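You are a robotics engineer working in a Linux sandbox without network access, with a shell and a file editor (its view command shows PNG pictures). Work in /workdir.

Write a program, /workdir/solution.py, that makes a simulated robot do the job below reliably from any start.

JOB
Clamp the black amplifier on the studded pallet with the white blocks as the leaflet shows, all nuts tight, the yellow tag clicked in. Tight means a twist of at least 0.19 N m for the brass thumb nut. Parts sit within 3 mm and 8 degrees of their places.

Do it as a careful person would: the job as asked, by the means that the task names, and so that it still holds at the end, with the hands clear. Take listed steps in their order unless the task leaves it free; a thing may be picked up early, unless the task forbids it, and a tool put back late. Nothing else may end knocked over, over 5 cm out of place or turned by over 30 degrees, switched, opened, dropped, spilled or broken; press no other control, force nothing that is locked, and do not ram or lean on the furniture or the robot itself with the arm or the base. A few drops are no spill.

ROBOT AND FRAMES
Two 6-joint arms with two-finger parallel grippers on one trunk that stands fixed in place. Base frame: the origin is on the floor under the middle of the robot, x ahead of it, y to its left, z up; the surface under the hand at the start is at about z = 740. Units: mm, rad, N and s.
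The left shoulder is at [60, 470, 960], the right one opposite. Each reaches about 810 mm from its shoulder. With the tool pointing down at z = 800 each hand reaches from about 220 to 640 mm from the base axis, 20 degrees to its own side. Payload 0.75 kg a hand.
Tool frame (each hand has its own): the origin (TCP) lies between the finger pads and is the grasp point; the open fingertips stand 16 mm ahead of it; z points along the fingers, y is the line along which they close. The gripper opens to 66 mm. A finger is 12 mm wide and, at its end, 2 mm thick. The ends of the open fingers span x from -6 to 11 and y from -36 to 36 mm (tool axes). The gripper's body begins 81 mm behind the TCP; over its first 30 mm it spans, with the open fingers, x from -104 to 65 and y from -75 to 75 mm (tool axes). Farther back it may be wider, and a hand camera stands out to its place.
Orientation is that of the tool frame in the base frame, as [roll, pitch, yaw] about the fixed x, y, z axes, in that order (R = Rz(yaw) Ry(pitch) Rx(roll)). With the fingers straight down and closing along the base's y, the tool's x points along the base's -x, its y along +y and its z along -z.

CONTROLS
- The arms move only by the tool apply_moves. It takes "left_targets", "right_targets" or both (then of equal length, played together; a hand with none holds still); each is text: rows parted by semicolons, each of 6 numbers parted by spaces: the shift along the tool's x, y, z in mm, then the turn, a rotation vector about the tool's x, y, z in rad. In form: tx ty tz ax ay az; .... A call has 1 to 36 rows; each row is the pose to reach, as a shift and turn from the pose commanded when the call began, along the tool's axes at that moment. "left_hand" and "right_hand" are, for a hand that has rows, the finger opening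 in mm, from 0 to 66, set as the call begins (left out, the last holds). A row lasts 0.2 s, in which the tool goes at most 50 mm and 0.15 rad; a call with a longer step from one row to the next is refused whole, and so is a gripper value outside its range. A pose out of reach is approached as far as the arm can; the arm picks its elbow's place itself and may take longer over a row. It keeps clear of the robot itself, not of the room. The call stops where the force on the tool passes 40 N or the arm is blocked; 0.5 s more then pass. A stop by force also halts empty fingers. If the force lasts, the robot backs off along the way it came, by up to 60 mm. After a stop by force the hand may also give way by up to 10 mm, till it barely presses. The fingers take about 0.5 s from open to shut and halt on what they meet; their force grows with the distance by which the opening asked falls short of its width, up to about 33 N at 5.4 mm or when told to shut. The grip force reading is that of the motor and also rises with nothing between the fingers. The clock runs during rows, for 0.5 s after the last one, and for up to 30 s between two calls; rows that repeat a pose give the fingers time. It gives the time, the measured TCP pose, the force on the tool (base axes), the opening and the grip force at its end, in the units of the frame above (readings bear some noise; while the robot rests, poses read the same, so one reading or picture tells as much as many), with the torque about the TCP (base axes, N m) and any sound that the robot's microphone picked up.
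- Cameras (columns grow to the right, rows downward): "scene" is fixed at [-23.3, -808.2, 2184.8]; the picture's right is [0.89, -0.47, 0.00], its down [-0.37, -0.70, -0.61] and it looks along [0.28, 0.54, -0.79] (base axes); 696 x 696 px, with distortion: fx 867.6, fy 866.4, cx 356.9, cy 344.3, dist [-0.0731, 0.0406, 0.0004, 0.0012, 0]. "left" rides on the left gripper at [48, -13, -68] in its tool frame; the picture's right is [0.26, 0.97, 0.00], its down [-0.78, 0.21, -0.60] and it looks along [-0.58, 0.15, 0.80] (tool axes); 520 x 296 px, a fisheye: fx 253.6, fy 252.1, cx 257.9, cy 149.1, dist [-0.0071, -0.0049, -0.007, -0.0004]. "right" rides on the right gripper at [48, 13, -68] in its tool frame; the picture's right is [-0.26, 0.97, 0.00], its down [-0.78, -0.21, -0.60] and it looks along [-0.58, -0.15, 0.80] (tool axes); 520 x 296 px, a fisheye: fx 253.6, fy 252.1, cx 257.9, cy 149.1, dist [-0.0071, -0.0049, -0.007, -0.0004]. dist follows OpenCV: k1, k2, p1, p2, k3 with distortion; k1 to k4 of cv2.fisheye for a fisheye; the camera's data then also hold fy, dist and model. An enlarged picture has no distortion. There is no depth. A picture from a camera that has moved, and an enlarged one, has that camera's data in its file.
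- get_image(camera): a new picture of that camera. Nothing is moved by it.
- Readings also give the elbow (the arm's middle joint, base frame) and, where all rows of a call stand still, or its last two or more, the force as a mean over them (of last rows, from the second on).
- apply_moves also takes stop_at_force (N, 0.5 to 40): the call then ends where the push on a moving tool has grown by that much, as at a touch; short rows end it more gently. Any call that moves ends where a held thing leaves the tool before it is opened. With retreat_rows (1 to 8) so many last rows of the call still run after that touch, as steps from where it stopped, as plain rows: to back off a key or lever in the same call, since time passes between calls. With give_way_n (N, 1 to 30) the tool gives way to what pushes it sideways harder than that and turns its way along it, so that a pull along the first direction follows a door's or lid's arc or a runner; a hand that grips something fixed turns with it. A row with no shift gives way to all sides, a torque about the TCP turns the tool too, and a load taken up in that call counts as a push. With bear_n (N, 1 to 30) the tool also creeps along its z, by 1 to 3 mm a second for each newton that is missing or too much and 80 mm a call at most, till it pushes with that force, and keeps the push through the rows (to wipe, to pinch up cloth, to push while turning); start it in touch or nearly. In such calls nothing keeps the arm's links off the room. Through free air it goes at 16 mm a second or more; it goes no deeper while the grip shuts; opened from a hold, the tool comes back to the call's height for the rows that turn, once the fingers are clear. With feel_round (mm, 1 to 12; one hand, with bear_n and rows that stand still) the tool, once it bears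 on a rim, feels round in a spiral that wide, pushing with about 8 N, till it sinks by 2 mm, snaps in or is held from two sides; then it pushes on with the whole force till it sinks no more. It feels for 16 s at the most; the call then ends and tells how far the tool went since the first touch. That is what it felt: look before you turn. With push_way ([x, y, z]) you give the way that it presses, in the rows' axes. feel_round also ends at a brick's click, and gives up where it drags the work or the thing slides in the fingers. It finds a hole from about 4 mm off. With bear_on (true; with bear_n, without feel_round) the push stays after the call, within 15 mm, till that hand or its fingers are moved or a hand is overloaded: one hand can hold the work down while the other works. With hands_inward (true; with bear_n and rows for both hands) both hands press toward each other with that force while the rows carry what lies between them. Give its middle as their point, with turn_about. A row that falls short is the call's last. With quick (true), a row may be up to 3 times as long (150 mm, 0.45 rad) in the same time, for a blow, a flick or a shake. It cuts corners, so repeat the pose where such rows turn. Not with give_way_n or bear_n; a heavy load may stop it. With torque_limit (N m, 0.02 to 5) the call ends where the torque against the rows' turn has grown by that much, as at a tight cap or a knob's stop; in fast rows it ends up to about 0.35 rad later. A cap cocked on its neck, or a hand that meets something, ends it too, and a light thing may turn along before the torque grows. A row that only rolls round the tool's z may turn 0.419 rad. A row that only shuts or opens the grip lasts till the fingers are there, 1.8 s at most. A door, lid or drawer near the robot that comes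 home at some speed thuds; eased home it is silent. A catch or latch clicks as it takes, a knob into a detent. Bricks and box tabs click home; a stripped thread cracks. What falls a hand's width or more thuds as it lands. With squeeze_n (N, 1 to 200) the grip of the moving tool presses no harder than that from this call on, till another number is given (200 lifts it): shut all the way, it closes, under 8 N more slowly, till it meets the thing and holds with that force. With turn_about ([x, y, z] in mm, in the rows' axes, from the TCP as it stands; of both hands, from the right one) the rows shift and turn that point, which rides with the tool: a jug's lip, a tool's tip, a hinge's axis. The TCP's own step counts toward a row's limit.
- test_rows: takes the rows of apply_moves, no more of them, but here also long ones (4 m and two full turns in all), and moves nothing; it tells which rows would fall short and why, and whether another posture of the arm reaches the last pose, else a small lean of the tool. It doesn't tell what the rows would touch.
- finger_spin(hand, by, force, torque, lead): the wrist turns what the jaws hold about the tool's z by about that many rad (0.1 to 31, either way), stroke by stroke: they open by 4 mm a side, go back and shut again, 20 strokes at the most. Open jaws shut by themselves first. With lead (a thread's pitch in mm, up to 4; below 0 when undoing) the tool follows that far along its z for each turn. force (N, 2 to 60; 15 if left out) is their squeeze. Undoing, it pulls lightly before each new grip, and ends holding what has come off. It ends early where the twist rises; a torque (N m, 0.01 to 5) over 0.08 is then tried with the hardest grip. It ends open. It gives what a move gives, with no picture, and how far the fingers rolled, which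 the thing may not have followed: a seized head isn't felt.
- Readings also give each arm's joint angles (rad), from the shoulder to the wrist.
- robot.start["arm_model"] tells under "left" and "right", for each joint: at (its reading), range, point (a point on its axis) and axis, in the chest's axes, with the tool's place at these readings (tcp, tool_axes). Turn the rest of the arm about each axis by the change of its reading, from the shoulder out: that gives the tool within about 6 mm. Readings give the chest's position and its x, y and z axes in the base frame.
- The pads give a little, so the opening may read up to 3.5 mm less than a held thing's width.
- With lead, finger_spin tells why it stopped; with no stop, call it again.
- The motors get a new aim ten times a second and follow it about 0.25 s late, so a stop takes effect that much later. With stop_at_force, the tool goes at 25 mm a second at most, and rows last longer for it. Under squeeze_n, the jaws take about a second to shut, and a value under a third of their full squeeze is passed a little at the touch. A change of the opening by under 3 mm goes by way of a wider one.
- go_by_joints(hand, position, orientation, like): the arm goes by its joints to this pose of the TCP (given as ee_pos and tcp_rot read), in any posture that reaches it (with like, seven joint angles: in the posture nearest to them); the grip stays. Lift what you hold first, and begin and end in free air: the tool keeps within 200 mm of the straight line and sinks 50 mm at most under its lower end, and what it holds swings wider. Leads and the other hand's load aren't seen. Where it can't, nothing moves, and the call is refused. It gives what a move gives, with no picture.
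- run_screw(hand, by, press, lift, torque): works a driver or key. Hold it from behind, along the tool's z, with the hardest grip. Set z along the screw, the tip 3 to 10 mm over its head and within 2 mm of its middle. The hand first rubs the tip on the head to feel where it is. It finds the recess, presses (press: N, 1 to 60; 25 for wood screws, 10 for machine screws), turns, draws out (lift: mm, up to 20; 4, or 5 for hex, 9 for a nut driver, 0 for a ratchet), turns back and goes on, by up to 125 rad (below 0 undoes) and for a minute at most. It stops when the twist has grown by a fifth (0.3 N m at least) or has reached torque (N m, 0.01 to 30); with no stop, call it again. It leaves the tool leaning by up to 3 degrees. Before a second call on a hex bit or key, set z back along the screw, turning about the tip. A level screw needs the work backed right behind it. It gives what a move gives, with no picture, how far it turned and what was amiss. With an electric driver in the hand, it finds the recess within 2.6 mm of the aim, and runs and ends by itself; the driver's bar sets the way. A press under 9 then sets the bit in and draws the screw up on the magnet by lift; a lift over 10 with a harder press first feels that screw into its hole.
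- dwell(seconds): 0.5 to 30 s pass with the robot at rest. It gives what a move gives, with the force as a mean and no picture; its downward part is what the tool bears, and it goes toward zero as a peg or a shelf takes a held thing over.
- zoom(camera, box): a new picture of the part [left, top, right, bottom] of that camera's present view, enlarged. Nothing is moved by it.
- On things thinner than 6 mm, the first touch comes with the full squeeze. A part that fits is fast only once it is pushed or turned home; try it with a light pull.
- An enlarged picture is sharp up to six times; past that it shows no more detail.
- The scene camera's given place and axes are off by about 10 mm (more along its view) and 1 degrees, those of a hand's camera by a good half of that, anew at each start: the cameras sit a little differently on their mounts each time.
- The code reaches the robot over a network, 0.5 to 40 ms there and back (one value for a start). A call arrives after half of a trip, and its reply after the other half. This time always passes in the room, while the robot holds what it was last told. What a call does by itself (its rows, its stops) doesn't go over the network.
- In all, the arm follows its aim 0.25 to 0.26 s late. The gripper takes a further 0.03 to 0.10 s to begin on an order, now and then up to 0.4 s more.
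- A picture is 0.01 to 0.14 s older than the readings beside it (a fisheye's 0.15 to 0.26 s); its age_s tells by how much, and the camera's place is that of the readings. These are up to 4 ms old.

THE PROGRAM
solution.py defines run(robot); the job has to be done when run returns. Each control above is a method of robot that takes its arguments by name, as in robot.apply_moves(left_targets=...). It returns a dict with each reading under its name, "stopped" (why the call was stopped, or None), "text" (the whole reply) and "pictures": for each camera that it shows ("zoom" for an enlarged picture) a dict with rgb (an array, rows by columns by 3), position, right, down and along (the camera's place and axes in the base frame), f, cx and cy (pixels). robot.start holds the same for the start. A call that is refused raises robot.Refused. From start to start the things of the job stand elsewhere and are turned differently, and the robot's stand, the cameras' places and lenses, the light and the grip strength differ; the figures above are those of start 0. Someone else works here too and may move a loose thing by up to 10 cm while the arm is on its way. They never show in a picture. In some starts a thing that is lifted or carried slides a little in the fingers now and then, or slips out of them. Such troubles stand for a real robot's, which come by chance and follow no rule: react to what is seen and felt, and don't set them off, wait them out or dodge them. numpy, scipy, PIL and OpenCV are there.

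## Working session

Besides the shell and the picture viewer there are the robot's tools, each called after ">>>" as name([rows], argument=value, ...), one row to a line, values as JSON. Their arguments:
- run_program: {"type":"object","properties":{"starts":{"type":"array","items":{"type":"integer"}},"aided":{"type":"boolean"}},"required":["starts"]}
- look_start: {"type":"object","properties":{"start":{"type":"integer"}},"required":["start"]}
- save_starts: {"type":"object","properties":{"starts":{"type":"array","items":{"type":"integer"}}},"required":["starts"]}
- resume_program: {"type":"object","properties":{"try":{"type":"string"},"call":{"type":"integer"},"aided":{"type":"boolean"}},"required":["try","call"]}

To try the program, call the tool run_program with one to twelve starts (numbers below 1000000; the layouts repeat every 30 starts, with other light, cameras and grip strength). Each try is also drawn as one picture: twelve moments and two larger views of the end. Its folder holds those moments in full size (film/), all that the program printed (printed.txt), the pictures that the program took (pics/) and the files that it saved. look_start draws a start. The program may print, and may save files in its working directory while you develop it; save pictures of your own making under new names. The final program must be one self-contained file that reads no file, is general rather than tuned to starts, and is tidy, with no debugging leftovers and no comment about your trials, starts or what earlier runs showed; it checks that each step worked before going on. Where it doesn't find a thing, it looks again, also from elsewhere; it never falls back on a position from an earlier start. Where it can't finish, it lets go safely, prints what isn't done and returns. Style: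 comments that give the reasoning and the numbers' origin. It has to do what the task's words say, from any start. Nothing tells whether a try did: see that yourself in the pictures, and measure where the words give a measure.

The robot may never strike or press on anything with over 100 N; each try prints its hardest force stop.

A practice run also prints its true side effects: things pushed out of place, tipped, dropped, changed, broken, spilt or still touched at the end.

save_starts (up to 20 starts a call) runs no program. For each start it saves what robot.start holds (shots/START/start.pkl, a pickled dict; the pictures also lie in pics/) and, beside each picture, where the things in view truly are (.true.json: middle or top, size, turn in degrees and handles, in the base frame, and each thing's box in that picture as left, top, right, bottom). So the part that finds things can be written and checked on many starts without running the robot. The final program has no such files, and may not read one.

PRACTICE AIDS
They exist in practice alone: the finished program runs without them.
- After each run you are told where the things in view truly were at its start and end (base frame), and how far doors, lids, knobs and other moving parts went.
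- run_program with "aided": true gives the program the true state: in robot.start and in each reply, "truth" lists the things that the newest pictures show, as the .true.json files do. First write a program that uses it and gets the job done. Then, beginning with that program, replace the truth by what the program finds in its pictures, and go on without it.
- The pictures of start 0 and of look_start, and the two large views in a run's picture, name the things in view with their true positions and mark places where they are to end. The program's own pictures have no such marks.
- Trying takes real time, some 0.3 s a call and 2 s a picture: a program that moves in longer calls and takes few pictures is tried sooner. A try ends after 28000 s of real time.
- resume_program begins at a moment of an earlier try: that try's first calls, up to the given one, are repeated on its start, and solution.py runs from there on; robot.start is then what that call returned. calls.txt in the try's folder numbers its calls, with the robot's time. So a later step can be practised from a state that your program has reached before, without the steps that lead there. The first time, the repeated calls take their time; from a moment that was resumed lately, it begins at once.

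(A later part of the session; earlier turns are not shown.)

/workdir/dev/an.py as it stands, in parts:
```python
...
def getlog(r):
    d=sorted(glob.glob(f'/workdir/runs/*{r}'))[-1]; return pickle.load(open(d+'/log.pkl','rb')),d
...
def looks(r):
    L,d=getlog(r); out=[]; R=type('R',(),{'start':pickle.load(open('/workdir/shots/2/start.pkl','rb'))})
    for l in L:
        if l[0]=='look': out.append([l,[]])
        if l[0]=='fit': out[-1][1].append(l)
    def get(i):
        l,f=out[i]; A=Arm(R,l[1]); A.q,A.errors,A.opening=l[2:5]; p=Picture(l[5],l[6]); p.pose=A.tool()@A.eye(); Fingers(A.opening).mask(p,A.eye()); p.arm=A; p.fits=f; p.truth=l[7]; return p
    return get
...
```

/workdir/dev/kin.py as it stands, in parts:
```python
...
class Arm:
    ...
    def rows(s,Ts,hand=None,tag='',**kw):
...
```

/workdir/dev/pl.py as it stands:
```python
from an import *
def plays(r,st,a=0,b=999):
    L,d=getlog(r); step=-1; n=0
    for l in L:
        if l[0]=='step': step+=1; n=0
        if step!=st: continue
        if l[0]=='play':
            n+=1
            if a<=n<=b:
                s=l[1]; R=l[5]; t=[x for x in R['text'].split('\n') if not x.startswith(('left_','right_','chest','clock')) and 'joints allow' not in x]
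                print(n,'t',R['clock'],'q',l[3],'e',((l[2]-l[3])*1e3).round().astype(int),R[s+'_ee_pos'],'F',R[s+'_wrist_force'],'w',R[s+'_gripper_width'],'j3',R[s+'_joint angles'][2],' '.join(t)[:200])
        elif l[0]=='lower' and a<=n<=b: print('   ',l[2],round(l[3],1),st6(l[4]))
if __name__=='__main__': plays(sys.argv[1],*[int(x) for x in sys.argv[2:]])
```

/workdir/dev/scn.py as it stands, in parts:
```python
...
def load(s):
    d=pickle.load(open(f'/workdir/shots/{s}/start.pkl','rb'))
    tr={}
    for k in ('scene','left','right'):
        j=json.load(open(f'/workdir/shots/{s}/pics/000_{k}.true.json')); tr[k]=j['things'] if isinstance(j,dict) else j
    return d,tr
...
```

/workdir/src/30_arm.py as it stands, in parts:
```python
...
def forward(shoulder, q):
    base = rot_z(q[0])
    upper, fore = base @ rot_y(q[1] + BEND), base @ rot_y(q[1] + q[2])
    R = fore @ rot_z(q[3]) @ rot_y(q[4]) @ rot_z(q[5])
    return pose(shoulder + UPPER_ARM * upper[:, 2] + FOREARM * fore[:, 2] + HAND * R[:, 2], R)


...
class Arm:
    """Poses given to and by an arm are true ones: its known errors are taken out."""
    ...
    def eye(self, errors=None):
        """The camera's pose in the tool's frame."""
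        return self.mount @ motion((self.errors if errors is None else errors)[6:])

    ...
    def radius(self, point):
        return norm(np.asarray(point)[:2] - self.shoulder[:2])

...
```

```bash
cd /workdir/dev; python - <<'EOF'
from an import *
g=looks('023_start72')
for i in range(192,198):
    p=g(i); t=[t for t in p.truth if 'tag' in t['name']]; q=[t for t in p.truth if 'pallet' in t['name']]
    print(i,t and (t[0]['centre'],t[0]['tilt'],t[0]['foot_top_z']),q[0]['centre'],q[0]['yaw'])
EOF
python pl.py 023_start72 32 12 30 | cut -c1-220; python pl.py 023_start72 33 | cut -c1-220; python an.py pic 023_start72 192 193 194 195
```

```text
192 ([423.0, 219.0, 781.0], 0, [773.0, 789.0]) [354.0, 111.0, 762.0] 95.0
193 ([413.0, 225.0, 761.0], 0, [753.0, 769.0]) [349.0, 115.0, 762.0] 97.0
194 ([413.0, 225.0, 761.0], 0, [753.0, 769.0]) [349.0, 115.0, 762.0] 97.0
195 ([414.0, 225.0, 760.0], 0, [752.0, 768.0]) [349.0, 115.0, 762.0] 97.0
196 ([414.0, 225.0, 760.0], 0, [752.0, 768.0]) [349.0, 115.0, 762.0] 97.0
197 ([414.0, 225.0, 760.0], 0, [752.0, 768.0]) [349.0, 115.0, 762.0] 97.0
12 t 2094.3 q [-0.61  0.46  1.96 -0.02  0.44  0.11] e [  6  -7 -13  -2  -5   4] [418.1, 215.9, 784.3] F [-3.5, 2.7, 1.3] w 24.6 j3 0.0 
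13 t 2095.4 q [-0.61  0.46  1.96 -0.02  0.44  0.11] e [  5  -7 -13   4  -7   6] [419.0, 216.4, 784.4] F [-2.3, 0.8, 1.5] w 24.6 j3 0.0 
14 t 2096.6 q [-0.61  0.46  1.96 -0.01  0.44  0.11] e [  5  -9 -11   3  -9   4] [419.7, 216.5, 784.6] F [-3.5, 1.8, 1.3] w 24.6 j3 0.0 
15 t 2098.5 q [-0.61  0.48  1.97 -0.01  0.41  0.11] e [ 2 -2 -3 -5  2  9] [420.6, 216.3, 777.0] F [0.6, 0.1, 2.1] w 24.6 j3 0.0 
    entry 1.5 [-1.1, 0.2, -1.5, 0.2, 0.4, -0.1]
16 t 2099.8 q [-0.61  0.48  1.96 -0.01  0.41  0.1 ] e [  0   0 -12  -8  -4  13] [421.0, 216.3, 776.3] F [-5.0, 3.1, 6.0] w 24.6 j3 0.0 
    home 0.7 [-1.3, 0.1, -0.7, 0.1, 0.3, -0.1]
17 t 2100.9 q [-0.61  0.48  1.96 -0.01  0.42  0.1 ] e [ 0  3 14  5 19 -2] [420.0, 216.5, 776.2] F [5.1, -2.9, 6.8] w 24.6 j3 0.0 
18 t 2102.1 q [-0.61  0.48  1.96 -0.01  0.43  0.1 ] e [ 0 15 20 -1 24  2] [417.8, 218.4, 776.0] F [6.4, -4.9, 10.7] w 24.6 j3 0.0 
19 t 2103.2 q [-0.61  0.48  1.96 -0.01  0.45  0.1 ] e [ 0 26 29  1 35  0] [415.2, 220.2, 776.1] F [8.5, -6.1, 16.4] w 24.6 j3 0.0 
20 t 2104.3 q [-0.61  0.48  1.96 -0.01  0.48  0.1 ] e [ 0 42 44 -4 44  7] [412.0, 222.4, 775.5] F [12.9, -7.7, 24.5] w 24.6 j3 0.0 
21 t 2105.4 q [-0.61  0.48  1.96 -0.01  0.48  0.11] e [-2 -8 -1  4  1 -6] [412.2, 222.6, 775.8] F [2.3, -1.9, 1.3] w 24.6 j3 0.0 
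22 t 2106.9 q [-0.61  0.48  1.96 -0.01  0.48  0.11] e [ 0 -8 -5  2 -1 -6] [411.3, 223.0, 775.5] F [1.1, -0.6, 1.1] w 41.5 j3 0.0 
23 t 2108.1 q [-0.61  0.42  1.97 -0.    0.53  0.09] e [  5 -28  -1  -6  -1   7] [407.8, 226.2, 794.9] F [3.9, -1.9, -2.2] w 41.5 j3 0.0 
24 t 2110.0 q [-0.61  0.34  1.98 -0.    0.6   0.09] e [  3 -25  -1   6  -1  -7] [403.5, 230.4, 824.7] F [3.2, -2.2, -2.5] w 41.5 j3 0.0 
1 t 2113.7 q [-0.62  0.4   1.81  0.04  0.91 -0.02] e [-4 -8 -2 -1 -1 -2] [401.3, 232.9, 834.0] F [0.0, 0.5, 1.4] w 65.4 j3 0.0 
2 t 2115.5 q [-0.62  0.52  1.74  0.04  0.87 -0.02] e [ -3  -9 -15  -3  -5   1] [416.8, 220.5, 800.8] F [-3.0, 2.1, 1.3] w 0.0 j3 0.0 
3 t 2117.0 q [-0.62  0.55  1.74  0.04  0.84 -0.02] e [ 3 -7  0 -5 -9 -2] [417.3, 220.4, 787.5] F [0.1, 0.1, 1.6] w 0.0 j3 0.0 
4 t 2118.1 q [-0.62  0.55  1.74  0.04  0.83 -0.02] e [ 3 -8 -1 -6 -3 -2] [417.9, 219.7, 786.7] F [0.2, -0.1, 0.8] w 0.0 j3 0.0 
5 t 2119.4 q [-0.62  0.56  1.75  0.03  0.82 -0.02] e [-3 -3 -2 -1 -7  3] [417.5, 219.6, 783.5] F [-1.1, 0.7, 6.4] w 0.0 j3 0.0 heard: snap
6 t 2120.6 q [-0.62  0.56  1.75  0.03  0.82 -0.02] e [ 0  3 10 -2  2  0] [417.5, 219.6, 783.4] F [2.5, -1.4, 11.2] w 0.0 j3 0.0 
7 t 2121.7 q [-0.62  0.56  1.75  0.03  0.82 -0.02] e [ 0 13 18 -3  3 -2] [417.5, 219.7, 783.3] F [4.1, -2.9, 16.0] w 0.0 j3 0.0 
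8 t 2122.8 q [-0.62  0.56  1.75  0.03  0.82 -0.02] e [ 0 24 26 -4  3  0] [417.4, 219.7, 783.2] F [2.9, -1.3, 19.2] w 0.0 j3 0.0 
9 t 2123.9 q [-0.62  0.56  1.75  0.03  0.82 -0.02] e [-1 40 38  0  7 -3] [417.5, 219.8, 783.0] F [5.7, -3.7, 31.1] w 0.0 j3 0.0 
10 t 2125.1 q [-0.62  0.56  1.75  0.03  0.82 -0.01] e [-1 -9 -1  2 -1 -7] [417.3, 219.8, 783.5] F [-0.2, -1.0, 1.3] w 0.0 j3 0.0 
11 t 2126.4 q [-0.62  0.56  1.75  0.03  0.82 -0.01] e [-1 -9 -1  2 -1 -5] [417.4, 219.8, 783.5] F [0.7, -0.2, 3.5] w 0.0 j3 0.0 
12 t 2127.5 q [-0.62  0.52  1.74  0.03  0.87 -0.01] e [  2 -30 -15   1   4  -4] [416.7, 220.2, 801.7] F [0.1, 0.3, -2.4] w 0.0 j3 0.0 
13 t 2129.4 q [-0.62  0.46  1.73  0.03  0.94 -0.01] e [  4 -27 -18   1   6  -4] [416.0, 220.9, 830.7] F [0.0, 0.5, -2.4] w 0.0 j3 0.0 
14 t 2130.7 q [-0.62  0.46  1.73  0.03  0.94 -0.01] e [  4 -27 -13   1   1  -4] [416.3, 220.8, 831.1] F [1.6, -0.8, -2.7] w 0.0 j3 0.0 
15 t 2132.2 q [-0.62  0.46  1.73  0.03  0.94 -0.02] e [  4 -26 -13   1  -1  -1] [416.2, 220.7, 831.3] F [-0.3, -0.7, -2.5] w 34.8 j3 0.0 
16 t 2133.4 q [-0.62  0.42  1.71  0.02  1.   -0.02] e [  4 -30 -14   3  -1  -4] [415.0, 221.5, 849.8] F [0.4, 0.5, -3.0] w 34.8 j3 0.0 
17 t 2135.3 q [-0.62  0.37  1.68  0.02  1.08 -0.02] e [  5 -28 -17   1   5  -4] [414.7, 222.0, 878.9] F [0.0, 0.4, -2.5] w 34.8 j3 0.0 
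```

View /workdir/dev/a.png

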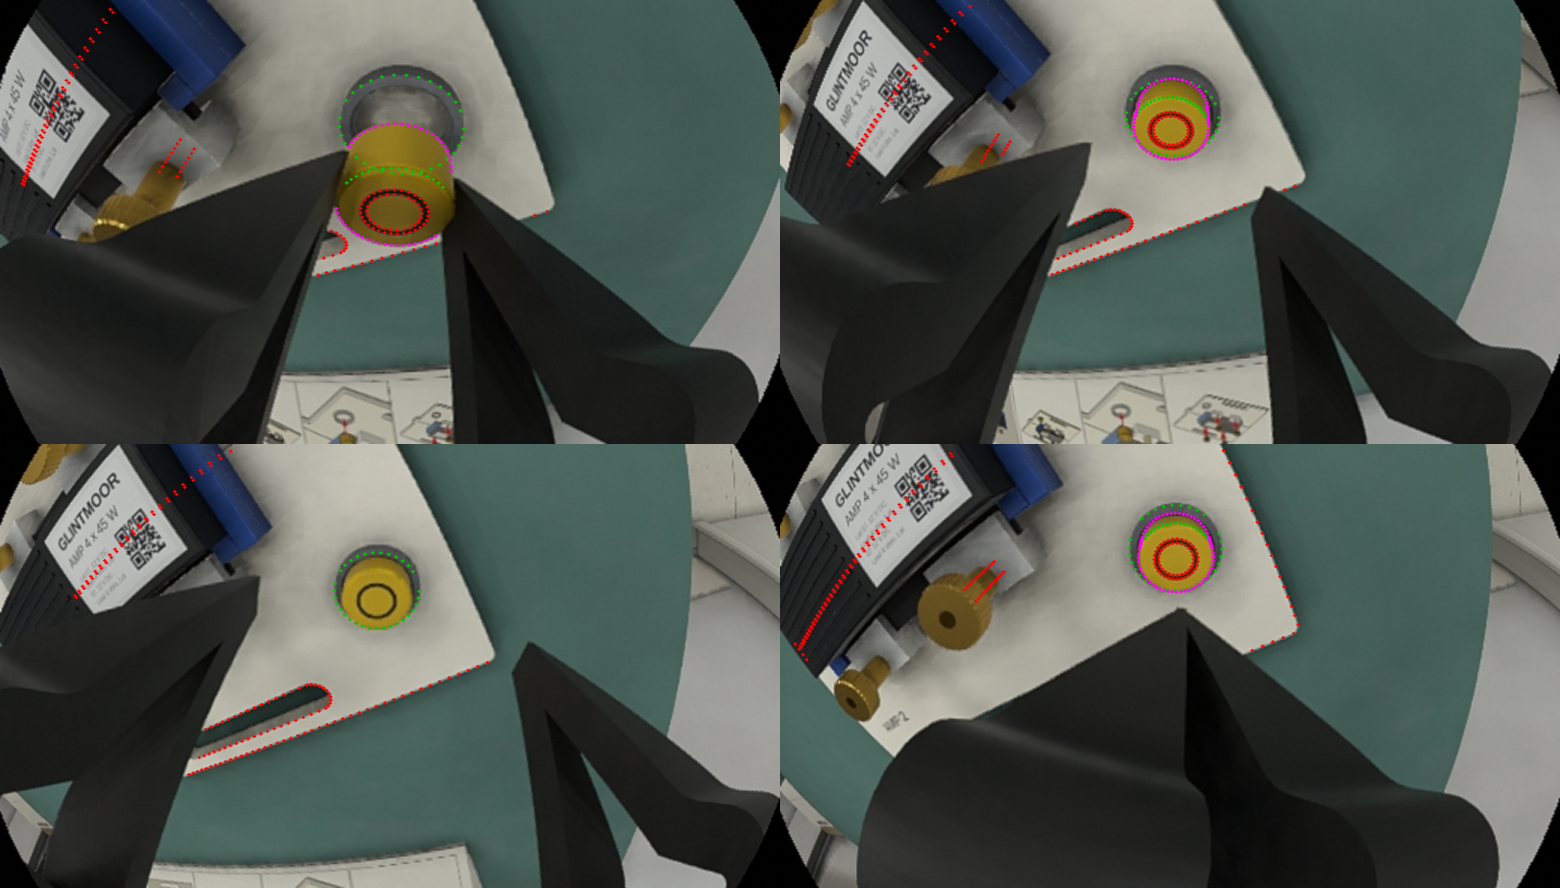

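```bash
cd /workdir/dev; cat > t45.py <<'EOF'
from an import *
R=type('R',(),{'start':pickle.load(open('/workdir/shots/2/start.pkl','rb'))})
A={n:Arm(R,n) for n in('left','right')}
for r in ('023_start60','023_start72','021_start32','021_start35','021_start34'):
  L,d=getlog(r); rows=[]; lost={'left':True,'right':True}
  for l in L:
    if l[0]=='play':
        a=A[l[1]]; q=l[3]; Rp=l[5]
        if Rp['stopped'] or l[4]: lost[l[1]]=True; continue
        T=forward(a.shoulder,q)
        J=np.array([np.r_[(forward(a.shoulder,q+s)[:3,3]-T[:3,3]),Rotation.from_matrix(forward(a.shoulder,q+s)[:3,:3]@T[:3,:3].T).as_rotvec()] for s in 1e-6*np.eye(6)])/1e-6
        w=np.r_[Rp[l[1]+'_wrist_force'],1000*np.array(Rp[l[1]+'_ft_torque'])]
        rows.append(np.r_[-J@w,l[2]-q,a.radius(T[:3,3])*1e-3,l[1]=='left'])
  X=np.array(rows)
  for side in (0,1):
    Y=X[X[:,13]==side]; out=''
    for j in range(6):
        M=np.c_[Y[:,j],Y[:,12],np.ones(len(Y))]; w=np.ones(len(Y))
        for _ in range(8):
            c=np.linalg.lstsq(M*w[:,None],Y[:,6+j]*w,rcond=None)[0]; e=Y[:,6+j]-M@c; w=1/np.sqrt(1+(e/0.002)**2)
        out+=f" | K{1/c[0]/1e3:.0f} s{c[1]*1e3:.0f},{c[2]*1e3:.0f} e{np.median(abs(e))*1e3:.1f}"
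    print(r[-2:],side,out)
EOF
timeout 500 python t45.py
```

```text
60 0  | K1609 s-1,-3 e2.7 | K430 s-15,-3 e4.3 | K249 s-4,-5 e3.9 | K-873 s-2,2 e1.4 | K557 s-4,0 e3.5 | K14 s1,-0 e2.3
60 1  | K182 s-4,1 e2.5 | K117 s-38,0 e8.0 | K308 s-11,-4 e3.1 | K1300 s2,-1 e1.1 | K891 s1,0 e1.8 | K17 s-3,1 e2.7
72 0  | K141 s2,-3 e3.9 | K411 s-34,4 e6.1 | K263 s-6,-4 e4.9 | K221 s-4,3 e2.8 | K1472 s-2,0 e3.5 | K15 s7,-4 e4.1
72 1  | K150 s-12,6 e2.7 | K302 s-14,-5 e4.7 | K237 s-11,-3 e3.3 | K-1260 s3,-2 e1.6 | K552 s2,-1 e2.4 | K19 s-3,1 e2.9
32 0  | K102 s8,-6 e2.9 | K535 s-23,-3 e6.9 | K375 s-7,-4 e4.6 | K123 s-2,2 e1.8 | K687 s4,-2 e2.9 | K18 s5,-3 e2.3
32 1  | K161 s-2,2 e2.8 | K-367 s-64,4 e7.1 | K366 s-18,-2 e3.1 | K149 s0,1 e1.5 | K434 s10,-3 e2.8 | K18 s-0,-3 e3.0
35 0  | K321 s27,-14 e4.2 | K164 s-40,-5 e8.6 | K203 s6,-7 e5.3 | K485 s-3,4 e2.0 | K-2988 s-5,2 e3.8 | K16 s20,-12 e3.3
35 1  | K121 s-8,4 e3.0 | K145 s-51,1 e7.7 | K499 s-5,-6 e3.1 | K243 s-2,2 e1.4 | K360 s-3,1 e2.7 | K18 s-2,-0 e3.1
34 0  | K134 s2,-1 e2.6 | K227 s-72,14 e8.5 | K644 s-27,5 e4.1 | K108 s6,-2 e1.7 | K632 s12,-6 e2.5 | K19 s1,-0 e2.4
34 1  | K4177 s-12,2 e1.9 | K112 s-19,-6 e4.2 | K234 s8,-9 e3.9 | K-349 s3,-1 e1.7 | K359 s-2,-1 e2.5 | K15 s-9,3 e2.7
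```

```bash
cd /workdir; ls; ls src dev; wc -l src/*.py; cat dev/build.sh; cat dev/main.py dev/debug.py dev/resume.py dev/ed.py
```

```text
dev
pics
runs
shots
solution.py
src
start0
dev:
a.png
an.py
an2.py
b.png
basic.py
build.sh
cad.py
cad_amplifier.png
cad_block.png
cad_nut.png
cad_pallet.py
cad_parts.py
cad_rest.png
cad_tag.png
cases.pkl
cases2.pkl
debug.py
e1.py
e2.py
e3.py
e4.py
e40.py
e41.py
e5.py
e6.py
e_common.py
ed.py
exp_torque.py
fuzz.py
kin.py
lay.py
leaf.png
lib.py
m0.png
m12.png
m24.png
main.py
mk.py
mksn.py
mont.py
names.py
pal.pkl
pl.py
r30.npy
rect.py
resume.py
scn.py
show.py
showlog.py
sim.py
sn.py
src_021
sv.py
t1.pkl
t1.py
t10.py
t11.py
t12.py
t13.py
t14.py
t15.py
t16.py
t17.py
t18.py
t19.py
t2.py
t20.py
t21.py
t22.py
t23.py
t3.py
t30.py
t31.py
t32.py
t33.py
t34.py
t35.py
t36.py
t37.py
t38.py
t39.py
t4.py
t40.py
t41.py
t42.py
t43.py
t44.py
t45.py
t5.py
t6.py
t7.py
t8.py
t9.py

src:
00_geometry.py
10_shapes.py
20_vision.py
25_fingers.py
30_arm.py
35_calibration.py
40_parts.py
50_room.py
55_route.py
60_finding.py
70_handling.py
80_job.py
    94 src/00_geometry.py
   215 src/10_shapes.py
   194 src/20_vision.py
    82 src/25_fingers.py
   228 src/30_arm.py
    98 src/35_calibration.py
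   103 src/40_parts.py
   247 src/50_room.py
    36 src/55_route.py
   214 src/60_finding.py
   415 src/70_handling.py
   191 src/80_job.py
  2117 total
#!/bin/bash
cd /workdir; cat src/*.py dev/debug.py "$@" > solution.py; python dev/names.py solution.py
_run=run
def run(robot):
    try: _run(_Counting(robot))
    finally: dump()
import pickle as _pickle
LOG=[]
def log(*a): LOG.append(a)
def dump(): _pickle.dump(LOG,open('log.pkl','wb'))
def snapshot(job):
    r=job.room
    return dict(errors=[a.errors for a in job.arms],green=[a.green for a in job.arms],table=r.table,pallet=r.pallet,edges=(r.front,r.right,r.left),leaflet=r.leaflet[1],home=job.home,
        parts=[(p.kind.name,p.T,p.place,p.done) for p in r.parts],ncall=NCALL[0])
NCALL=[0]


class _Counting:
    def __init__(s,r): s._r=r
    def __getattr__(s,k):
        v=getattr(s._r,k)
        if k in('start','Refused'): return v
        def f(**kw):
            NCALL[0]+=1; return v(**kw)
        return f
def restore(job, s):
    room=job.room
    for a,e,g in zip(job.arms,s['errors'],s['green']): a.errors,a.green=np.array(e),np.array(g)
    room.table=s['table']; room.set_table(*s['edges']); room.set_leaflet(np.eye(4)); room.leaflet=(room.leaflet[0],np.array(s['leaflet']))
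    room.parts=[]
    for p in s['parts']:
        part=Part([k for k in STEPS if k.name==p[0]][0],np.array(p[1]),None if p[2] is None else np.array(p[2]))
        if part.kind in (NUT,TAG): part.done=part.seated=p[3]
        room.parts.append(part)
    room.set_pallet(np.array(s['pallet'])); job.home=np.array(s['home'])
def sub(f,a,b):
    f='/workdir/src/'+f; s=open(f).read(); assert s.count(a)==1,(f,a,s.count(a)); open(f,'w').write(s.replace(a,b))
def between(f,a,b,new):
    """replace from the start of a up to (not including) b"""
    f='/workdir/src/'+f; s=open(f).read(); assert s.count(a)==1,(f,a,s.count(a)); i=s.index(a); j=s.index(b,i+1) if b else len(s); open(f,'w').write(s[:i]+new+s[j:])
```

```bash
cd /workdir; cat src/00_geometry.py src/10_shapes.py src/25_fingers.py
```

```text
import collections
import functools
import itertools

import cv2
import numpy as np
from numpy.linalg import inv, norm
from scipy.spatial import ConvexHull
from scipy.spatial.transform import Rotation

# ---------------------------------------------------------------------------
# Rigid motions. Poses are 4 x 4 matrices; lengths are in mm, angles in rad.
# ---------------------------------------------------------------------------

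DEG = np.pi / 180


def pose(position=(0, 0, 0), rotation=np.eye(3)):
    T = np.eye(4)
    T[:3, :3], T[:3, 3] = rotation, position
    return T


def rot_x(a):
    c, s = np.cos(a), np.sin(a)
    return np.array([[1, 0, 0], [0, c, -s], [0, s, c]])


def rot_y(a):
    c, s = np.cos(a), np.sin(a)
    return np.array([[c, 0, s], [0, 1, 0], [-s, 0, c]])


def rot_z(a):
    c, s = np.cos(a), np.sin(a)
    return np.array([[c, -s, 0], [s, c, 0], [0, 0, 1]])


def flat(x, y, z, yaw=0.0):
    """The pose of something that stands level."""
    return pose((x, y, z), rot_z(yaw))


def yaw_of(T):
    return np.arctan2(T[1, 0], T[0, 0])


def tilt_of(T):
    return np.arccos(np.clip(T[2, 2], -1, 1))


def wrap(a):
    return (a + np.pi) % (2 * np.pi) - np.pi


def motion(step):
    """The pose made of a shift and a rotation vector (six numbers)."""
    return pose(step[:3], cv2.Rodrigues(np.array(step[3:], float))[0])


def step_of(T):
    """The inverse of motion()."""
    return np.r_[T[:3, 3], Rotation.from_matrix(T[:3, :3]).as_rotvec()]


def apply(T, points):
    return np.asarray(points, float) @ T[:3, :3].T + T[:3, 3]


def shifted(T, shift):
    """T moved along the axes of the frame that it is given in."""
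    return pose(T[:3, 3] + shift, T[:3, :3])


def lifted(T, height):
    return shifted(T, (0, 0, height))


def adjoint(T):
    """Carries a small step from the frame T to the frame that T is given in."""
    R, p = T[:3, :3], T[:3, 3]
    return np.block([[R, np.cross(p, R.T).T], [np.zeros((3, 3)), R]])


def spread(mm, degrees):
    """Covariance of a step from its standard deviations (one or three each)."""
    return np.diag(np.r_[np.ones(3) * mm, np.ones(3) * DEG * degrees] ** 2)


def carried(T, covariance):
    A = adjoint(T)
    return A @ covariance @ A.T


# ---------------------------------------------------------------------------
# Shapes: solids for sight lines and clearance, and edges for pose fitting.
# ---------------------------------------------------------------------------

LIGHT, YELLOW = 0, 1        # the two picture channels in which edges are sought
UP = np.array([0.0, 0.0, 1.0])


class Shape:
    """A union of boxes and upright cylinders, with marks on their top faces.

    outline is (channel, sign): how the thing differs from what lies behind it.
    """

    def __init__(self, boxes=(), cylinders=(), outline=(LIGHT, 1), pitch=2.0):
        self.boxes = np.array(boxes, float).reshape(-1, 2, 3)           # low, high corner
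        self.cylinders = np.array(cylinders, float).reshape(-1, 5)      # x, y, r, low z, high z
        self.outline, self.pitch = outline, pitch
        # No point of it is farther from its origin than this.
        self.extent = max([norm(abs(box).max(0)) for box in self.boxes]
                          + [np.hypot(np.hypot(x, y) + r, high) for x, y, r, _, high in self.cylinders])
        # A row: point, the normals of the two faces that meet there, mark, outline sign.
        self.samples = np.zeros((0, 11))
        self.sides = []

    def _add(self, points, first, second, mark, sign=None):
        rows = np.full((len(points), 11), float(self.outline[1] if sign is None else sign))
        rows[:, :3], rows[:, 3:6], rows[:, 6:9], rows[:, 9] = points, first, second, mark
        if not mark:
            # Where two solids join flush there is no edge to be seen.
            aside = 0.3 * (rows[:, 3:6] - rows[:, 6:9])
            rows = rows[(self.distance(points + aside) > 0.1) & (self.distance(points - aside) > 0.1)]
        self.samples = np.vstack([self.samples, rows])

    def line(self, a, b, first, second, mark=0):
        a, b = np.array(a, float), np.array(b, float)
        count = max(2, int(norm(b - a) / self.pitch))
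        self._add(a + np.outer((np.arange(count) + 0.5) / count, b - a), first, second, mark)

    def circle(self, centre, radius, face=UP, mark=0, sign=None, arc=(0, 2 * np.pi)):
        """mark is 1 where the inside is lighter, -1 where it is darker, 2 where it may be either."""
        count = max(12, int(radius * (arc[1] - arc[0]) / min(self.pitch, 3)))
        angle = arc[0] + (arc[1] - arc[0]) * (np.arange(count) + 0.5) / count
        outward = np.c_[np.cos(angle), np.sin(angle), 0 * angle]
        self._add(np.array(centre) + radius * outward, face, outward, mark, sign)

    def rectangle(self, x0, x1, y0, y1, z, mark, sides=(0, 1, 2, 3)):
        corners = [(x0, y0, z), (x1, y0, z), (x1, y1, z), (x0, y1, z), (x0, y0, z)]
        outward = [(0, -1, 0), (1, 0, 0), (0, 1, 0), (-1, 0, 0)]
        for i in sides:
            self.line(corners[i], corners[i + 1], UP, outward[i], mark)

    def box_edges(self, box, top_only=False):
        axes = np.eye(3)
        for (i, j, k), (s, t) in itertools.product([(2, 0, 1), (2, 1, 0), (0, 1, 2)],
                                                   itertools.product((0, 1), repeat=2)):
            if top_only and (i != 2 or s == 0):
                continue
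            a = np.zeros(3)
            a[i], a[j], a[k] = box[s][i], box[t][j], box[0][k] + 0.8     # corners are rounded
            b = a.copy()
            b[k] = box[1][k] - 0.8
            self.line(a, b, axes[i] * (2 * s - 1), axes[j] * (2 * t - 1))

    def distance(self, points):
        """Signed distance of the points from the nearest solid."""
        points = np.asarray(points, float)
        best = np.full(points.shape[:-1], 1e6)
        for low, high in self.boxes:
            d = np.maximum(low - points, points - high)
            best = np.minimum(best, norm(np.maximum(d, 0), axis=-1) + np.minimum(d.max(-1), 0))
        for x, y, r, low, high in self.cylinders:
            a = np.hypot(points[..., 0] - x, points[..., 1] - y) - r
            b = np.maximum(low - points[..., 2], points[..., 2] - high)
            best = np.minimum(best, np.hypot(np.maximum(a, 0), np.maximum(b, 0))
                              + np.minimum(np.maximum(a, b), 0))
        return best

    def hides(self, points, eye, grow=-0.15):
        """Which of the points lie behind a solid (grown by so much) as seen from eye."""
        ray = eye - points
        ray[abs(ray) < 1e-9] = 1e-9
        hidden = np.zeros(len(points), bool)
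        for low, high in self.boxes:
            a, b = (low - grow - points) / ray, (high + grow - points) / ray
            hidden |= np.maximum(np.minimum(a, b).max(1), 0) < np.minimum(np.maximum(a, b).min(1), 1)
        length2 = (ray[:, :2] ** 2).sum(1)
        for x, y, r, low, high in self.cylinders:
            off = points[:, :2] - (x, y)
            middle = -(off * ray[:, :2]).sum(1) / length2
            half = np.sqrt(np.maximum(middle ** 2 - ((off ** 2).sum(1) - (r + grow) ** 2) / length2, 0))
            a, b = (low - grow - points[:, 2]) / ray[:, 2], (high + grow - points[:, 2]) / ray[:, 2]
            hidden |= (np.maximum(np.maximum(middle - half, np.minimum(a, b)), 0)
                       < np.minimum(np.minimum(middle + half, np.maximum(a, b)), 1))
        return hidden

    def edges(self, eye):
        """Visible edge points: point, tangent, way to the telling side, channel, sign."""
        point, first, second, signs = np.split(self.samples, [3, 6, 9], axis=1)
        mark, sign = signs.T
        view = eye - point
        view /= norm(view, axis=1)[:, None]
        facing1, facing2 = (first * view).sum(1), (second * view).sum(1)
        front1, front2 = facing1 > 0, facing2 > 0
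        crease = front1 & front2
        keep = np.where(mark != 0, facing1 > 0.15, np.where(crease, np.minimum(facing1, facing2) > 0.1, front1 | front2))
        inward = np.where(front1[:, None], -second, -first)
        channel = np.where((mark != 0) | crease, LIGHT, self.outline[0])
        # Which side is the lighter one isn't known at a crease, nor where the thing lies before itself.
        before_itself = self.hides(point - 0.5 * inward, point - 300 * view)
        sign = np.where(mark != 0, np.where(abs(mark) == 1, mark, 0), np.where(crease | before_itself, 0, sign))
        rows = [np.c_[point, np.cross(first, second), inward, channel, sign][keep]]
        for x, y, r, low, high, side_channel, side_sign in self.sides:
            towards = eye[:2] - (x, y)
            heights = np.linspace(low, high, max(3, int((high - low) / min(self.pitch, 2))))
            for s in (1, -1):
                a = np.arctan2(towards[1], towards[0]) + s * np.arccos(min(1, r / norm(towards)))
                row = [x + r * np.cos(a), y + r * np.sin(a), 0, 0, 0, 1, -np.cos(a), -np.sin(a), 0,
                       side_channel, side_sign]
                rows.append(np.tile(row, (len(heights), 1)))
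                rows[-1][:, 2] = heights
        rows = np.vstack(rows)
        return rows[~self.hides(rows[:, :3], eye)]


# All sizes below were measured in enlarged pictures of the things. A part's frame
# lies in the middle of its underside; the pallet's lies in the middle of its top
# face, with x towards its tab.

PLATE = 12.0                                    # the pallet's top above the table
STUDS = [(x, y) for x in (42.0, -42.0) for y in (49.3, -49.3)]
STUD_TOP, PIN_TOP, RING_TOP = 32.0, 8.0, 6.0
PINS = [(x, y) for x in (66.0, -66.0) for y in (16.0, -16.0)]
RING = (108.0, -78.0)
BLOCK_HOLE, BLOCK_TOP, NUT_TOP, TAG_TOP = -5.55, 17.5, 28.2, 16.0
REST_SEAT, AMP_TOP = 8.35, 26.7
LABEL = [(x, y, AMP_TOP + 0.7) for x in (13.9, 70.6) for y in (-22.8, 22.8)]


def pallet_shape():
    shape = Shape([[(-140, -137, -PLATE), (140, 137, 0)], [(139, -13.8, -PLATE), (153.5, 18.1, 0)]],
                  [(x, y, 3, 0, STUD_TOP) for x, y in STUDS] + [(x, y, 3, 0, PIN_TOP) for x, y in PINS]
                  + [(*RING, 17, 0, RING_TOP)], pitch=5.0)
    for box in shape.boxes:
        shape.box_edges(box, top_only=True)
    shape.rectangle(-138, 150, 1.45, 2.95, 0, -1, sides=(0, 2))         # the scribed line
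    for y in (117.5, -117.5):                                           # the hand slots
        shape.rectangle(-54, 50, y - 8.9, y + 8.9, 0, -1, sides=(0, 2))
        shape.rectangle(-59, 50, y - 4, y + 4, 0, -1, sides=(3,))
        shape.circle((50, y, 0), 8.9, mark=-1, arc=(-1.5, 1.5))
    shape.circle((*RING, RING_TOP), 17, sign=-1)                        # the ring is grey
    shape.circle((*RING, 0.4), 17, face=-UP, sign=-1)
    shape.sides = [(x, y, 3, 3, STUD_TOP - 2, LIGHT, -1) for x, y in STUDS]
    return shape


def stud_shape():
    shape = Shape(cylinders=[(0, 0, 3, 0, STUD_TOP)])
    for height in (0, STUD_TOP):
        shape.circle((0, 0, height), 3)
    return shape


def rest_shape():
    shape = Shape([[(-16, -36, 0), (16, 36, REST_SEAT)], [(7.9, -36, 0), (16, 36, 18.15)],
                   [(-1.6, -36, 0), (16, -27.9, 18.15)], [(-1.6, 27.9, 0), (16, 36, 18.15)]],
                  outline=(YELLOW, -1))
    for box in shape.boxes:
        shape.box_edges(box)
    for y, (z, face) in itertools.product((16, -16), ((REST_SEAT, UP), (0, -UP))):
        shape.circle((-2, y, z), 3.4, face, mark=2 if face[2] < 0 else -1)
    return shape


def amplifier_shape():
    shape = Shape([[(-75.2, -26.9, 0), (75.2, 26.9, AMP_TOP)], [(-64.4, -42.25, 0), (64.4, 42.25, 1.9)]],
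                  outline=(LIGHT, -1), pitch=3.0)
    for box in shape.boxes:
        shape.box_edges(box)
    shape.rectangle(LABEL[0][0], LABEL[3][0], LABEL[0][1], *LABEL[3][1:], mark=1)
    return shape


def block_shape():
    shape = Shape([[(-21.1, -13.1, 0), (21.1, 1, BLOCK_TOP)], [(-21.1, -13.1, 12.8), (21.1, 13.1, BLOCK_TOP)]],
                  outline=(LIGHT, 0), pitch=1.5)
    for box in shape.boxes:
        shape.box_edges(box)
    for z, face in ((BLOCK_TOP, UP), (0, -UP)):
        shape.circle((0, BLOCK_HOLE, z), 3.15, face, mark=-1)           # the bore
        shape.circle((0, BLOCK_HOLE, z), 5.1, face, mark=2)             # its shiny sleeve
    return shape


def nut_shape():
    shape = Shape(cylinders=[(0, 0, 12, 19.35, NUT_TOP), (0, 0, 5.9, 0, 20)], outline=(YELLOW, 1), pitch=1.5)
    shape.circle((0, 0, NUT_TOP), 12)
    shape.circle((0, 0, 19.35), 12, face=-UP)
    shape.circle((0, 0, 0), 5.9, face=-UP)
    shape.circle((0, 0, NUT_TOP), 3.07, mark=-1)
    shape.circle((0, 0, 0), 3.07, face=-UP, mark=-1)
    shape.sides = [(0, 0, 12, 20.5, 27, YELLOW, 1), (0, 0, 5.9, 1, 18.5, YELLOW, 1)]
    return shape


def tag_shape():
    shape = Shape(cylinders=[(0, 0, 13, 0.7, 15.3), (0, 0, 12.3, 0, TAG_TOP)], outline=(YELLOW, 1), pitch=1.5)
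    shape.circle((0, 0, 15.4), 12.9)
    shape.circle((0, 0, 0.7), 13, face=-UP)
    shape.circle((0, 0, TAG_TOP), 7.5, mark=-1)                         # the printed ring
    shape.circle((0, 0, TAG_TOP), 6.0, mark=1)
    shape.sides = [(0, 0, 13, 2, 14, YELLOW, 1)]
    return shape


# ---------------------------------------------------------------------------
# The hand's shape.
# ---------------------------------------------------------------------------

OPEN, FINGER_TIP = 66.0, 16.0
PAD = 3.0               # the fingertips' middle, along the tool's x


class Fingers:
    """Both fingers at an opening, in the tool's frame (measured in the hand's pictures).

    Each is a wedge: 9.8 mm wide and 2 mm thick at its tip, and growing from there.
    """

    def __init__(self, opening):
        self.inner = opening / 2 + 0.1

    def section(self, back):
        """Low and high x, inner and outer |y| at so many mm behind the tip."""
        return -1.9 - 0.355 * back, 7.9 + 0.2 * back, self.inner + 0.1 * back, self.inner + 2.06 + 0.437 * back

    def edges(self, eye):
        """Their outline, in the form of Shape.edges."""
        rows = []
        for s in (1, -1):
            def corner(back, i, j):
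                section = self.section(back)
                return np.array([section[i], s * section[j], FINGER_TIP - back])
            for a, b, inward in ((corner(0, 0, 2) + (1.5, 0, 0), corner(0, 1, 2) - (1.5, 0, 0), (0, 0, -1)),
                                 (corner(2, 0, 2), corner(45, 0, 2), (1, 0, 0)),
                                 (corner(2, 1, 3), corner(30, 1, 3), (0, -s, 0))):
                rows += [[*point, *(b - a) / norm(b - a), *inward, LIGHT, -1] for point in np.linspace(a, b, 14)]
        return np.array(rows)

    def mask(self, picture, eye):
        """Strike the fingers and their knuckles from the picture's open part."""
        for s in (1, -1):
            for backs in zip(range(0, 70, 10), range(10, 80, 10)):
                corners = []
                for back in backs:
                    x0, x1, y0, y1 = self.section(back)
                    knuckle = np.clip(back - 30, 0, 14)
                    corners += [(x, s * y, FINGER_TIP + 0.5 - back) for x in np.linspace(x0 - 0.6, x1 + 0.6, 3)
                                for y in np.linspace(y0 - 0.6, y1 + 0.6 + 1.6 * knuckle, 4)]
                points = apply(inv(eye), corners)
                points[:, 2] = np.maximum(points[:, 2], 5)
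                cv2.fillConvexPoly(picture.open, cv2.convexHull(picture.project(points).astype(np.int32)), 0)


def balls(low, high, radius=16.0):
    """Balls (x, y, z, radius) that fill a box and stand some mm out of it."""
    low, high = np.array(low) + 8, np.array(high) - 8
    lines = [np.linspace(a, b, int((b - a) / 20) + 2) for a, b in zip(low, high)]
    return [(*centre, radius) for centre in itertools.product(*lines)]


# The gripper behind its fingers, as seen in the scene camera: rail, motor, the
# bracket on one side, the camera on the other, and the wrist.
GRIPPER = np.array(balls((-28, -77, -103), (25, 77, -68)) + balls((-45, -35, -135), (20, 35, -100))
                   + [(x, y, z, 18) for x, z in np.linspace((-45, -103), (-105, -135), 5) for y in (12, -12)]
                   + [(48, y, -68, 14) for y in (13, -13)] + [(0, 0, z, 40) for z in (-150, -175, -200)])


@functools.lru_cache
def hand_balls(opening):
    fingers = []
    for back in (0, 3, 6, 10, 14, 19, 24, 30, 37, 45, 54, 64):
        x0, x1, y0, y1 = Fingers(opening).section(back)
        fingers += [(x, s * y, FINGER_TIP - back, 0.06 * back) for x in np.linspace(x0, x1, 3 + back // 12)
                    for y in np.linspace(y0, y1 + (6 if back > 40 else 0), 2 + back // 25) for s in (1, -1)]
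    return np.vstack([fingers, GRIPPER])


def moved_balls(T, some):
    return np.c_[apply(T, some[:, :3]), some[:, 3]]


def backed(T, distance):
    """The tool drawn back along its fingers."""
    return shifted(T, -distance * T[:3, 2])
```

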